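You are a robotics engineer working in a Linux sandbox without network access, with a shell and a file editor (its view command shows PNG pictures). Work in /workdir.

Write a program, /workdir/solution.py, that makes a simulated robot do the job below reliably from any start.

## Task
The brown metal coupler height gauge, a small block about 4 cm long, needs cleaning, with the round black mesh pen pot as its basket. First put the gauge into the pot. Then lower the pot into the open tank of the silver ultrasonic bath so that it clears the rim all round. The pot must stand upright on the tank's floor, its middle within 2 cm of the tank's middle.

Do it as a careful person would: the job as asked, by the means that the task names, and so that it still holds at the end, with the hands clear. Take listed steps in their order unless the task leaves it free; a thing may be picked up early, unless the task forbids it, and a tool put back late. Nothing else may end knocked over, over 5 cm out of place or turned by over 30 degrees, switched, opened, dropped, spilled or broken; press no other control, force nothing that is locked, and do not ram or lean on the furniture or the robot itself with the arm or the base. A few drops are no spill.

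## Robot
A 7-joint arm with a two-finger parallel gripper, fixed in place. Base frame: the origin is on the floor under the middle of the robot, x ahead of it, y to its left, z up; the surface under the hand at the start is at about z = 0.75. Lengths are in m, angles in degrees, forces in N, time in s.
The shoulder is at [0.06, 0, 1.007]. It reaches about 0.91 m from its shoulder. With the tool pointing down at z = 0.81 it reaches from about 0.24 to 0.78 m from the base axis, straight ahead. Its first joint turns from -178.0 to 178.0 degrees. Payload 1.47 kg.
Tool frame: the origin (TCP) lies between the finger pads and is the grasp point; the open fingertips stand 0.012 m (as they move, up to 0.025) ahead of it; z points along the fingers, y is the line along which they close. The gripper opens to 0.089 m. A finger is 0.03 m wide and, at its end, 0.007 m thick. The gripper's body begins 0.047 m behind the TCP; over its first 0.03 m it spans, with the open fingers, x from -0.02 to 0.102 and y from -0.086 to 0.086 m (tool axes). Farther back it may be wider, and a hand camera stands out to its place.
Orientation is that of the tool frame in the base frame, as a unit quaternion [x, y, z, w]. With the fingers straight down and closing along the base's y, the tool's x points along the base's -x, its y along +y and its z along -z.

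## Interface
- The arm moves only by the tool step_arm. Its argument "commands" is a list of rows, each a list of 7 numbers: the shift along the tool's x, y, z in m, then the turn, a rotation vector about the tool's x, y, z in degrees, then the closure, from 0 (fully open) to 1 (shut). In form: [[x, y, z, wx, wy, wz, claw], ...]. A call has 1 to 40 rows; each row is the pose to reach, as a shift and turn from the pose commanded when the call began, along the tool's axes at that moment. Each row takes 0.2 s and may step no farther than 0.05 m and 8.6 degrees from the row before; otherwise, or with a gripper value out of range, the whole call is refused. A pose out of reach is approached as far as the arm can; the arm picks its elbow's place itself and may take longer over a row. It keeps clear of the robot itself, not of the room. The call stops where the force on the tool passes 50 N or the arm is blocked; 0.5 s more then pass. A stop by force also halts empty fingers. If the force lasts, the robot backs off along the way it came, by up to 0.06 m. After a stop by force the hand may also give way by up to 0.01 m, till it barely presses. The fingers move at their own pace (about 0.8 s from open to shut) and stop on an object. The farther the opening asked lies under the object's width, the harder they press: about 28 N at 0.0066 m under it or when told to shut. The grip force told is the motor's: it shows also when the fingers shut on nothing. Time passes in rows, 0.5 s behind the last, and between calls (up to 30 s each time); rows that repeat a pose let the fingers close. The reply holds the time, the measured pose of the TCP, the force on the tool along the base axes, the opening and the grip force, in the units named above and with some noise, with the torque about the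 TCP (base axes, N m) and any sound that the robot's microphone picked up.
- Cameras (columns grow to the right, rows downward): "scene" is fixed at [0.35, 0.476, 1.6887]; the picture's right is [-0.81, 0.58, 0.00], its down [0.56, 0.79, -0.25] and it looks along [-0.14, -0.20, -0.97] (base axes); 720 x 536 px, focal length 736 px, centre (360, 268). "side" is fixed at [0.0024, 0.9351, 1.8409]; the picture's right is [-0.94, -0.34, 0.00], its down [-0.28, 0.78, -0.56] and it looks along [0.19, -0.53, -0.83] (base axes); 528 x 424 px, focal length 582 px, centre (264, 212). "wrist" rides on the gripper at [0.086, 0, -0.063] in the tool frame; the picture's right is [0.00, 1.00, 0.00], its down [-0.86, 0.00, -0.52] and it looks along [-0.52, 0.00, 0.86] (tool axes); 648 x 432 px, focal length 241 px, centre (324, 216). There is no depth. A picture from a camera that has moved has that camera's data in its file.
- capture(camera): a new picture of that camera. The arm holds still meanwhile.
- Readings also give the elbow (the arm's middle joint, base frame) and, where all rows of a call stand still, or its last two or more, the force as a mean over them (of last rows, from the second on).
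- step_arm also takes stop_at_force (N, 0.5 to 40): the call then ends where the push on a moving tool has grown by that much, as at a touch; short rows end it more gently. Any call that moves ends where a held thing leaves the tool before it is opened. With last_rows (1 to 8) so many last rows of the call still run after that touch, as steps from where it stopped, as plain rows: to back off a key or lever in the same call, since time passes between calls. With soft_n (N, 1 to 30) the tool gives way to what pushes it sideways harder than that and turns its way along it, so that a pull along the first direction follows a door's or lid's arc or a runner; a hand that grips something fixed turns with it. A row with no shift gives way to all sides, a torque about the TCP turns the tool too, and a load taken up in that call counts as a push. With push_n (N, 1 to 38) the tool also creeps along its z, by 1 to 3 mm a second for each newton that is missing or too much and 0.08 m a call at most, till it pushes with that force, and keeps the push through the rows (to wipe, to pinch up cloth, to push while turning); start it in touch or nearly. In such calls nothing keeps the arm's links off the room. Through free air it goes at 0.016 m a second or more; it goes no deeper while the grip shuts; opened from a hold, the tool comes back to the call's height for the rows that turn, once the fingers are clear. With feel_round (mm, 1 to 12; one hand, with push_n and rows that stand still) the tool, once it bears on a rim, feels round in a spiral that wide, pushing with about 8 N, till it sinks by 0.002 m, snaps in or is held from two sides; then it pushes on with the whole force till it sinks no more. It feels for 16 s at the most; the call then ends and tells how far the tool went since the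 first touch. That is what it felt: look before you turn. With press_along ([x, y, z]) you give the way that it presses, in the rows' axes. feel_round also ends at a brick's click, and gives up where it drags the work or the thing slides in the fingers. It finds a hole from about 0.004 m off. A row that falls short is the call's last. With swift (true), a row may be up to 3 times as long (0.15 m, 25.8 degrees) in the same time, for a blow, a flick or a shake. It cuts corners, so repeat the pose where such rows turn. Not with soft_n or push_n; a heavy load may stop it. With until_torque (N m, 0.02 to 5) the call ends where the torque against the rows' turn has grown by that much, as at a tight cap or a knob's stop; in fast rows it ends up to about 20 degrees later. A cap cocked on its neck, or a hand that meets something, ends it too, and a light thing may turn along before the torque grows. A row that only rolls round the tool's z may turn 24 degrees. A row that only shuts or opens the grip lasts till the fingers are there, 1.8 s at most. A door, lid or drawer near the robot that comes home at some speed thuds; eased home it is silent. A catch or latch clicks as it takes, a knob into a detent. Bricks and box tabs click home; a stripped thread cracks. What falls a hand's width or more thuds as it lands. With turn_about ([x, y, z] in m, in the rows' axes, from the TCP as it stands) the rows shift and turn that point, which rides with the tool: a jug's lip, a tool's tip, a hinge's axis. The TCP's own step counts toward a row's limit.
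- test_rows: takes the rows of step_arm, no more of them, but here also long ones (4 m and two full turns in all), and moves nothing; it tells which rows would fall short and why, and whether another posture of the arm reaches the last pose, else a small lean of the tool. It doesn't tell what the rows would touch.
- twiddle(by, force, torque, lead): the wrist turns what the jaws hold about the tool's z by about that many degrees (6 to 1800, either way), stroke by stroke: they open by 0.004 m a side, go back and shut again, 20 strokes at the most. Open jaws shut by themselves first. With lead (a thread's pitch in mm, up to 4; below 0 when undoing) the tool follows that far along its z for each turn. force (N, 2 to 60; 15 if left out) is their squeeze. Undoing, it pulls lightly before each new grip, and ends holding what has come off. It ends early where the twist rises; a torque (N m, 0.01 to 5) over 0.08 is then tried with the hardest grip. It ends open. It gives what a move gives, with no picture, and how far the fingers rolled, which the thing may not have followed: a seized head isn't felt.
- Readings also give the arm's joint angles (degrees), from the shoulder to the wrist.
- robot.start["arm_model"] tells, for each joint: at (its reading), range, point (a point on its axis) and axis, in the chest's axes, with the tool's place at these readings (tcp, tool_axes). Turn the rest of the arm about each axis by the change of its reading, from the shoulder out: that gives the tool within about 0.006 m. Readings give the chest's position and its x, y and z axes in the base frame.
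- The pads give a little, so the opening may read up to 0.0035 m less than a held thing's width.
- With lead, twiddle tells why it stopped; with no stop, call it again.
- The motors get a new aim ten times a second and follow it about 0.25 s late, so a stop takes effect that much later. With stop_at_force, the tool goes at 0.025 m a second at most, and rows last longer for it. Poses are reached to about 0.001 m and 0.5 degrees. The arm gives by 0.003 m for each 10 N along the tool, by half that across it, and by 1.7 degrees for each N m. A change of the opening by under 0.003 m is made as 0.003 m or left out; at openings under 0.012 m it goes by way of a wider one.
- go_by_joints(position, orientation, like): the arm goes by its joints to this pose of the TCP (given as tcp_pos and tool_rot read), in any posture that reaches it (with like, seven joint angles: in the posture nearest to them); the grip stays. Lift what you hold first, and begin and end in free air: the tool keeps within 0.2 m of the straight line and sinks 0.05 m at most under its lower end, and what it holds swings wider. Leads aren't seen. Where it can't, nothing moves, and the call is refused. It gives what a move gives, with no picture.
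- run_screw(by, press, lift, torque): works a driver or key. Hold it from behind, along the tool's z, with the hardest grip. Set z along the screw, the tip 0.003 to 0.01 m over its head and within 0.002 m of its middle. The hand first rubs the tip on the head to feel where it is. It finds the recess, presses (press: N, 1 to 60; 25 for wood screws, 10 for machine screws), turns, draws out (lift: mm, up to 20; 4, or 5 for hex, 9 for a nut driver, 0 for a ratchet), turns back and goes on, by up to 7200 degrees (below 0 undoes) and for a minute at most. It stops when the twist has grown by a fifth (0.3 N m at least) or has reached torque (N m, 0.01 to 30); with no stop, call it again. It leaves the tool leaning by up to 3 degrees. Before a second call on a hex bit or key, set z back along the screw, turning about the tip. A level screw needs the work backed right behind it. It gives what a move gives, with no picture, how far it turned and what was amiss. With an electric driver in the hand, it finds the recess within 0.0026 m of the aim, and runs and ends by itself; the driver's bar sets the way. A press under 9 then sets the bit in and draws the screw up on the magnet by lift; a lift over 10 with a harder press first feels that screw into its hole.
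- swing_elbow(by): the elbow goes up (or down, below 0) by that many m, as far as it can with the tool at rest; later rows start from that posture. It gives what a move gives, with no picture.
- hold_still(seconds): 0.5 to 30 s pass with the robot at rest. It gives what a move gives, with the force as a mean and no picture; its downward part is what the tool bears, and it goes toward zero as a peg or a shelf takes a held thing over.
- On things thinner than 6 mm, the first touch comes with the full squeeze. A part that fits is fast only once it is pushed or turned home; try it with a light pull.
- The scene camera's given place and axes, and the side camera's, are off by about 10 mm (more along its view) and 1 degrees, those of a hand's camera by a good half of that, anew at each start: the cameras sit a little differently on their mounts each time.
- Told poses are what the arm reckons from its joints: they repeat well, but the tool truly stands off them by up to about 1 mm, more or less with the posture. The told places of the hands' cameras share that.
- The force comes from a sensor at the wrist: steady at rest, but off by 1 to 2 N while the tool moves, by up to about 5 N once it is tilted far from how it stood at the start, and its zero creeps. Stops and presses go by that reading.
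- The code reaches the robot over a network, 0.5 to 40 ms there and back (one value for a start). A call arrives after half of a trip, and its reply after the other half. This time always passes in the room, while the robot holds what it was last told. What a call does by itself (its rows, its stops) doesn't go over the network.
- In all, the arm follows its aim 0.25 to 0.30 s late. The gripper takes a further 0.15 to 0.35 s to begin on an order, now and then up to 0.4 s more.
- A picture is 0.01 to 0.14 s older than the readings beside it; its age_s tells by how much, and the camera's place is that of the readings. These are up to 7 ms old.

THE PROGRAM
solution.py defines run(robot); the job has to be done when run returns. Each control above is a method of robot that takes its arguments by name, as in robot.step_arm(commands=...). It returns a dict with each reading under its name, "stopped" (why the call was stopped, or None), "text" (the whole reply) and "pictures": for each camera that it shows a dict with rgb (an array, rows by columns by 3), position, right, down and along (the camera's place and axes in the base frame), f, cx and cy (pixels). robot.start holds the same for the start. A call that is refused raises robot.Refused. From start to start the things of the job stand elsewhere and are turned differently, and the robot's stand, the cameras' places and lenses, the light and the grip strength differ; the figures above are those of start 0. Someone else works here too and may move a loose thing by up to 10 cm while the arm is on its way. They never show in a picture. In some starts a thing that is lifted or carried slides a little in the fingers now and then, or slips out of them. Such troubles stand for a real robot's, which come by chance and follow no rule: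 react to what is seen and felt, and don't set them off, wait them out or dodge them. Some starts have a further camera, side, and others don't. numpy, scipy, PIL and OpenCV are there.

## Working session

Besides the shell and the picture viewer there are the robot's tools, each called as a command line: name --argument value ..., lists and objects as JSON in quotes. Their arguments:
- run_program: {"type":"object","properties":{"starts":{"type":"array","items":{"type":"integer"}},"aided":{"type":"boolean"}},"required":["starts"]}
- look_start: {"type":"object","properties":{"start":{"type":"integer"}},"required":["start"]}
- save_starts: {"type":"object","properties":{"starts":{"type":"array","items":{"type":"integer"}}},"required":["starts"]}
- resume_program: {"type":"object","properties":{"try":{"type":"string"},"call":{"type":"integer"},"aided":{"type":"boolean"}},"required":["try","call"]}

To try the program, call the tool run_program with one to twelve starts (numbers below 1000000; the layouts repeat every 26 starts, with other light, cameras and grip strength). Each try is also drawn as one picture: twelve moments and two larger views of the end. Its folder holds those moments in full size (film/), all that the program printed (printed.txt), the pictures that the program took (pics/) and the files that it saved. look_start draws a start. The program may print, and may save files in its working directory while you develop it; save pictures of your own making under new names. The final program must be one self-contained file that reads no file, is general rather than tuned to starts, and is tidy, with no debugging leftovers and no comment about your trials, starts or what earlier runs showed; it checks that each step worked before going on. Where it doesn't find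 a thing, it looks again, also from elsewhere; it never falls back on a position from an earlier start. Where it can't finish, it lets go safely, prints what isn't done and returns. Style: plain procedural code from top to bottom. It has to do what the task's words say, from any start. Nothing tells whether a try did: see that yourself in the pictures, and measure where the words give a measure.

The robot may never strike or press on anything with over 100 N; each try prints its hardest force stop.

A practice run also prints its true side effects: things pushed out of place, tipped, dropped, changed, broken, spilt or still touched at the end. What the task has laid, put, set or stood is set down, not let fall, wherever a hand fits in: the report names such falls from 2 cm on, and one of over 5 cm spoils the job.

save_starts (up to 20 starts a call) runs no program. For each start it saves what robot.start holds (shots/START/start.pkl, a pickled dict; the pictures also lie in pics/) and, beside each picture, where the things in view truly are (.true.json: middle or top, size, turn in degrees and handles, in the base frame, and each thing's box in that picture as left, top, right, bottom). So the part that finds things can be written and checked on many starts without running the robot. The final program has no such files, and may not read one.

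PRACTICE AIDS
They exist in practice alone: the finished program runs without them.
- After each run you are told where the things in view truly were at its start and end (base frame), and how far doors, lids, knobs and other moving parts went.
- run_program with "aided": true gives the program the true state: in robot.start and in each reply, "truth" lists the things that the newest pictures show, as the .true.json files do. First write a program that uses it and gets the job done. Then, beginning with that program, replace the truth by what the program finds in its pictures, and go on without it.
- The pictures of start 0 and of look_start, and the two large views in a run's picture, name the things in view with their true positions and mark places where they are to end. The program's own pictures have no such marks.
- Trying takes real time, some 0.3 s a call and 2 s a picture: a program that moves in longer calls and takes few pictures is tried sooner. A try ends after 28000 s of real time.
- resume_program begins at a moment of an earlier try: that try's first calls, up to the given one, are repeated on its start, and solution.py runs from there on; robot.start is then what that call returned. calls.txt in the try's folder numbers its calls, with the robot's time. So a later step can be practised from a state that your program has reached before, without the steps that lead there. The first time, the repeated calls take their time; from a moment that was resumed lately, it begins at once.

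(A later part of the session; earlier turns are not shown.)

run_program --starts '[5,6,8,15]'

```text
start 5: the program ran to its end; ended at 184 s after 86 calls; force stops 0; side effects: none; picture: runs/012_start5/film.png
truly, at the start (base frame, m): brown height gauge middle [0.284, 0.556, 0.756], turned -44.0 degrees; pen pot middle [0.289, 0.427, 0.799], turned 32.0 degrees; bath top [0.447, 0.465, 0.81], turned -90.0 degrees; flat wagon middle [0.16, 0.42, 0.772], turned -90.0 degrees; ultrasonic bath power button middle [0.357, 0.37, 0.776], slid to -0.0 (shut 0.0, open 0.002); ultrasonic bath timer knob middle [0.351, 0.431, 0.782], turned to 0.0 degrees (shut 0.0, open 270.0); wheelset middle [0.084, 0.465, 0.768], turned -59.0 degrees; ultrasonic bath middle [0.447, 0.465, 0.84], turned -90.0 degrees; goods van middle [0.16, 0.57, 0.787], turned -90.0 degrees; wheelset middle [0.094, 0.524, 0.768], turned -102.0 degrees; wheelset middle [0.086, 0.542, 0.768], turned -86.0 degrees
truly, at the end (base frame, m): brown height gauge middle [0.442, 0.481, 0.82], turned -49.0 degrees; pen pot middle [0.447, 0.465, 0.859], turned -48.0 degrees; bath top [0.447, 0.465, 0.81], turned -90.0 degrees; ultrasonic bath middle [0.447, 0.465, 0.84], turned -90.0 degrees; ultrasonic bath timer knob middle [0.351, 0.431, 0.782], turned to 0.0 degrees (shut 0.0, open 270.0); ultrasonic bath power button middle [0.357, 0.37, 0.776], slid to -0.0 (shut 0.0, open 0.002); ultrasonic bath plug middle [0.627, 0.59, 0.86], turned -90.0 degrees; wash bottle middle [0.479, 0.655, 0.855], turned 180.0 degrees; ultrasonic bath cord middle [0.589, 0.584, 0.774]; throttle plug middle [0.627, 0.7, 0.86], turned -90.0 degrees; flat wagon middle [0.16, 0.42, 0.772],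 turned -90.0 degrees; goods van middle [0.16, 0.57, 0.787], turned -90.0 degrees; throttle cord middle [0.425, 0.741, 0.761]
truly, parts that move: ultrasonic bath power button slides from 0 (shut) to 2 (open) mm: -0 at the start, -0 to -0 on the way, -0 at the end; ultrasonic bath timer knob turns from 0 (shut) to 270 (open) degrees: 0 at the start, 0 to 0 on the way, 0 at the end; label printer power button slides from 0 (shut) to 2 (open) mm: -0 at the start, -0 to -0 on the way, -0 at the end; throttle power key slides from 0 (shut) to 2 (open) mm: -0 at the start, -0 to -0 on the way, -0 at the end; direction slider slides from 0 (shut) to 18 (open) mm: 18 at the start, 18 to 18 on the way, 18 at the end; goods van axle turns from 0 (shut) to 360 (open) degrees: -0 at the start, -0 to -0 on the way, -0 at the end; flat wagon axle turns from 0 (shut) to 360 (open) degrees: -0 at the start, -0 to -0 on the way, -0 at the end; goods van axle turns from 0 (shut) to 360 (open) degrees: -0 at the start, -0 to -0 on the way, -0 at the end
Done: the gauge is in the pot, and the pot stands in the middle of the tank.

start 6: the program crashed; ended at 138 s after 68 calls; force stops 0; side effects: none; picture: runs/012_start6/film.png
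truly, at the start (base frame, m): brown height gauge middle [0.302, 0.494, 0.756], turned 138.0 degrees; pen pot middle [0.32, 0.383, 0.799], turned 124.0 degrees; ultrasonic bath power button middle [0.428, 0.363, 0.776], slid to -0.0 (shut 0.0, open 0.002); ultrasonic bath middle [0.522, 0.453, 0.84], turned -92.0 degrees; ultrasonic bath timer knob middle [0.424, 0.424, 0.782], turned to 0.0 degrees (shut 0.0, open 270.0)
truly, at the end (base frame, m): brown height gauge middle [0.331, 0.617, 0.756], turned 89.0 degrees; pen pot middle [0.32, 0.383, 0.799], turned 124.0 degrees; flat wagon middle [0.21, 0.42, 0.772], turned -90.0 degrees; goods van middle [0.21, 0.57, 0.787], turned -90.0 degrees; ultrasonic bath timer knob middle [0.424, 0.424, 0.782], turned to 0.0 degrees (shut 0.0, open 270.0); wheelset middle [0.134, 0.465, 0.768], turned -59.0 degrees; wheelset middle [0.144, 0.524, 0.768], turned -102.0 degrees; ultrasonic bath power button middle [0.428, 0.363, 0.776], slid to -0.0 (shut 0.0, open 0.002); ultrasonic bath middle [0.522, 0.453, 0.84], turned -92.0 degrees; wheelset middle [0.136, 0.542, 0.768], turned -86.0 degrees; wash bottle middle [0.529, 0.655, 0.855], turned 180.0 degrees; direction slider middle [0.151, 0.76, 0.815], slid to 0.018 (shut 0.0, open 0.018); throttle power key middle [0.191, 0.77, 0.81], slid to -0.0 (shut 0.0, open 0.002); open wagon middle [0.06, 0.68, 0.785], turned -90.0 degrees
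truly, parts that move: ultrasonic bath power button slides from 0 (shut) to 2 (open) mm: -0 at the start, -0 to -0 on the way, -0 at the end; ultrasonic bath timer knob turns from 0 (shut) to 270 (open) degrees: 0 at the start, 0 to 0 on the way, 0 at the end; throttle power key slides from 0 (shut) to 2 (open) mm: -0 at the start, -0 to -0 on the way, -0 at the end; direction slider slides from 0 (shut) to 18 (open) mm: 18 at the start, 18 to 18 on the way, 18 at the end; label printer power button slides from 0 (shut) to 2 (open) mm: -0 at the start, -0 to -0 on the way, -0 at the end; speed knob turns from 0 (shut) to 270 (open) degrees: 0 at the start, 0 to 0 on the way, 0 at the end
Traceback (most recent call last):
  File "solution.py", line 844, in run
    amiss = do_job()
  File "solution.py", line 831, in do_job
    put_gauge_in_pot()
    ~~~~~~~~~~~~~~~~^^
  File "solution.py", line 867, in g
    STACK.append(name); r=f(*a,**k); STACK.pop()
                          ~^^^^^^^^
  File "solution.py", line 741, in put_gauge_in_pot
    elif take_gauge(pose, opening):
         ~~~~~~~~~~^^^^^^^^^^^^^^^
  File "solution.py", line 867, in g
    STACK.append(name); r=f(*a,**k); STACK.pop()
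                          ~^^^^^^^^
  File "solution.py", line 706, in take_gauge
    if not (travel(raised(pose, 0.11)) and gauge_is_still_there(look(), state["gauge"])
            ~~~~~~^^^^^^^^^^^^^^^^^^^^
  File "solution.py", line 867, in g
    STACK.append(name); r=f(*a,**k); STACK.pop()
                          ~^^^^^^^^
  File "solution.py", line 231, in travel
    return follow(line(start, up, step) + [up] + line(up, over, step) + [over] + line(over, goal, step))
  File "solution.py", line 191, in follow
    note(state["robot"].step_arm(commands=np.vstack([rows, rows[-1]]).tolist(), **options))
         ~~~~~~~~~~~~~~~~~~~~~~~^^^^^^^^^^^^^^^^^^^^^^^^^^^^^^^^^^^^^^^^^^^^^^^^^^^^^^^^^^
Refused: row 17 steps farther than a row can; nothing moved

start 8: the program crashed; ended at 373 s after 184 calls; force stops 0; side effects: pen pot was dropped, not set down; pen pot was let fall 21 cm into its place; picture: runs/012_start8/film.png
truly, at the start (base frame, m): brown height gauge middle [0.3, 0.672, 0.756], turned 115.0 degrees; pen pot middle [0.288, 0.405, 0.799], turned -142.0 degrees; bath top [0.447, 0.465, 0.81], turned -90.0 degrees; flat wagon middle [0.16, 0.42, 0.772], turned -90.0 degrees; goods van middle [0.16, 0.57, 0.787], turned -90.0 degrees; ultrasonic bath timer knob middle [0.351, 0.431, 0.782], turned to 0.0 degrees (shut 0.0, open 270.0); wheelset middle [0.084, 0.465, 0.768], turned -59.0 degrees; ultrasonic bath middle [0.447, 0.465, 0.84], turned -90.0 degrees; wheelset middle [0.094, 0.524, 0.768], turned -102.0 degrees; wheelset middle [0.086, 0.542, 0.768], turned -86.0 degrees
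truly, at the end (base frame, m): brown height gauge middle [0.255, 0.353, 0.763], turned 76.0 degrees; pen pot middle [0.24, 0.354, 0.805], turned 133.0 degrees; bath top [0.447, 0.465, 0.81], turned -90.0 degrees; flat wagon middle [0.16, 0.42, 0.772], turned -90.0 degrees; ultrasonic bath timer knob middle [0.351, 0.431, 0.782], turned to 0.0 degrees (shut 0.0, open 270.0); ultrasonic bath power button middle [0.357, 0.37, 0.776], slid to -0.0 (shut 0.0, open 0.002); wheelset middle [0.084, 0.465, 0.768], turned -59.0 degrees; ultrasonic bath middle [0.447, 0.465, 0.84], turned -90.0 degrees; goods van middle [0.16, 0.57, 0.787], turned -90.0 degrees; wheelset middle [0.094, 0.524, 0.768], turned -102.0 degrees; wheelset middle [0.086, 0.542, 0.768], turned -86.0 degrees
truly, parts that move: ultrasonic bath timer knob turns from 0 (shut) to 270 (open) degrees: 0 at the start, 0 to 0 on the way, 0 at the end; ultrasonic bath power button slides from 0 (shut) to 2 (open) mm: -0 at the start, -0 to -0 on the way, -0 at the end; label printer power button slides from 0 (shut) to 2 (open) mm: -0 at the start, -0 to -0 on the way, -0 at the end; throttle power key slides from 0 (shut) to 2 (open) mm: -0 at the start, -0 to -0 on the way, -0 at the end; direction slider slides from 0 (shut) to 18 (open) mm: 18 at the start, 18 to 18 on the way, 18 at the end; speed knob turns from 0 (shut) to 270 (open) degrees: 0 at the start, 0 to 0 on the way, 0 at the end; flat wagon axle turns from 0 (shut) to 360 (open) degrees: -0 at the start, -0 to -0 on the way, -0 at the end
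Traceback (most recent call last):
  File "solution.py", line 844, in run
    amiss = do_job()
  File "solution.py", line 822, in do_job
    if state["pot"] is None and not locate("pot"):
                                    ~~~~~~^^^^^^^
  File "solution.py", line 867, in g
    STACK.append(name); r=f(*a,**k); STACK.pop()
                          ~^^^^^^^^
  File "solution.py", line 636, in locate
    views = survey(middle)
  File "solution.py", line 627, in survey
    move(make_pose(place, bearing(place) - turn, pitch), 0.04)
    ~~~~^^^^^^^^^^^^^^^^^^^^^^^^^^^^^^^^^^^^^^^^^^^^^^^^^^^^^^
  File "solution.py", line 198, in move
    return follow(line(state["pose"], goal, step))
  File "solution.py", line 191, in follow
    note(state["robot"].step_arm(commands=np.vstack([rows, rows[-1]]).tolist(), **options))
         ~~~~~~~~~~~~~~~~~~~~~~~^^^^^^^^^^^^^^^^^^^^^^^^^^^^^^^^^^^^^^^^^^^^^^^^^^^^^^^^^^
Refused: row 1 steps farther than a row can; nothing moved

start 15: the program ran to its end; ended at 337 s after 170 calls; force stops 0; side effects: pen pot tipped; pen pot was dropped, not set down; pen pot was let fall 22 cm into its place; picture: runs/012_start15/film.png
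truly, at the start (base frame, m): brown height gauge middle [0.327, 0.584, 0.756], turned -5.0 degrees; pen pot middle [0.247, 0.463, 0.799], turned 113.0 degrees; bath top [0.447, 0.465, 0.81], turned -90.0 degrees; wheelset middle [0.084, 0.465, 0.768], turned -59.0 degrees; wheelset middle [0.094, 0.524, 0.768], turned -102.0 degrees; wheelset middle [0.086, 0.542, 0.768], turned -86.0 degrees; goods van middle [0.16, 0.57, 0.787], turned -90.0 degrees; track rubber middle [-0.13, 0.46, 0.76], turned -75.0 degrees; flat wagon middle [0.16, 0.42, 0.772], turned -90.0 degrees; open wagon middle [0.01, 0.68, 0.785], turned -90.0 degrees; direction slider middle [0.101, 0.76, 0.815], slid to 0.018 (shut 0.0, open 0.018); throttle power key middle [0.141, 0.77, 0.81], slid to -0.0 (shut 0.0, open 0.002)
truly, at the end (base frame, m): brown height gauge middle [0.455, 0.741, 0.76], turned 39.0 degrees; pen pot middle [0.425, 0.72, 0.79], turned 125.0 degrees; bath top [0.447, 0.465, 0.81], turned -90.0 degrees; goods van middle [0.16, 0.57, 0.787], turned -90.0 degrees; flat wagon middle [0.16, 0.42, 0.772], turned -90.0 degrees; wheelset middle [0.084, 0.465, 0.768], turned -59.0 degrees; wheelset middle [0.094, 0.524, 0.768], turned -102.0 degrees; wheelset middle [0.086, 0.542, 0.768], turned -86.0 degrees; ultrasonic bath timer knob middle [0.351, 0.431, 0.782], turned to 0.0 degrees (shut 0.0, open 270.0); open wagon middle [0.01, 0.68, 0.785], turned -90.0 degrees; ultrasonic bath power button middle [0.357, 0.37, 0.776], slid to -0.0 (shut 0.0, open 0.002); direction slider middle [0.101, 0.76, 0.815], slid to 0.018 (shut 0.0, open 0.018); ultrasonic bath middle [0.447, 0.465, 0.84], turned -90.0 degrees; throttle power key middle [0.141, 0.77, 0.81], slid to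 -0.0 (shut 0.0, open 0.002); track rubber middle [-0.13, 0.46, 0.76], turned -75.0 degrees
truly, parts that move: direction slider slides from 0 (shut) to 18 (open) mm: 18 at the start, 18 to 18 on the way, 18 at the end; throttle power key slides from 0 (shut) to 2 (open) mm: -0 at the start, -0 to -0 on the way, -0 at the end; ultrasonic bath timer knob turns from 0 (shut) to 270 (open) degrees: 0 at the start, 0 to 0 on the way, 0 at the end; ultrasonic bath power button slides from 0 (shut) to 2 (open) mm: -0 at the start, -0 to -0 on the way, -0 at the end; label printer power button slides from 0 (shut) to 2 (open) mm: -0 at the start, -0 to -0 on the way, -0 at the end; speed knob turns from 0 (shut) to 270 (open) degrees: 0 at the start, 0 to 0 on the way, 0 at the end; open wagon axle turns from 0 (shut) to 360 (open) degrees: -0 at the start, -0 to -0 on the way, -0 at the end
Not done: the gauge is not in the pot in the tank; the bath or the upright pot was not found.
```

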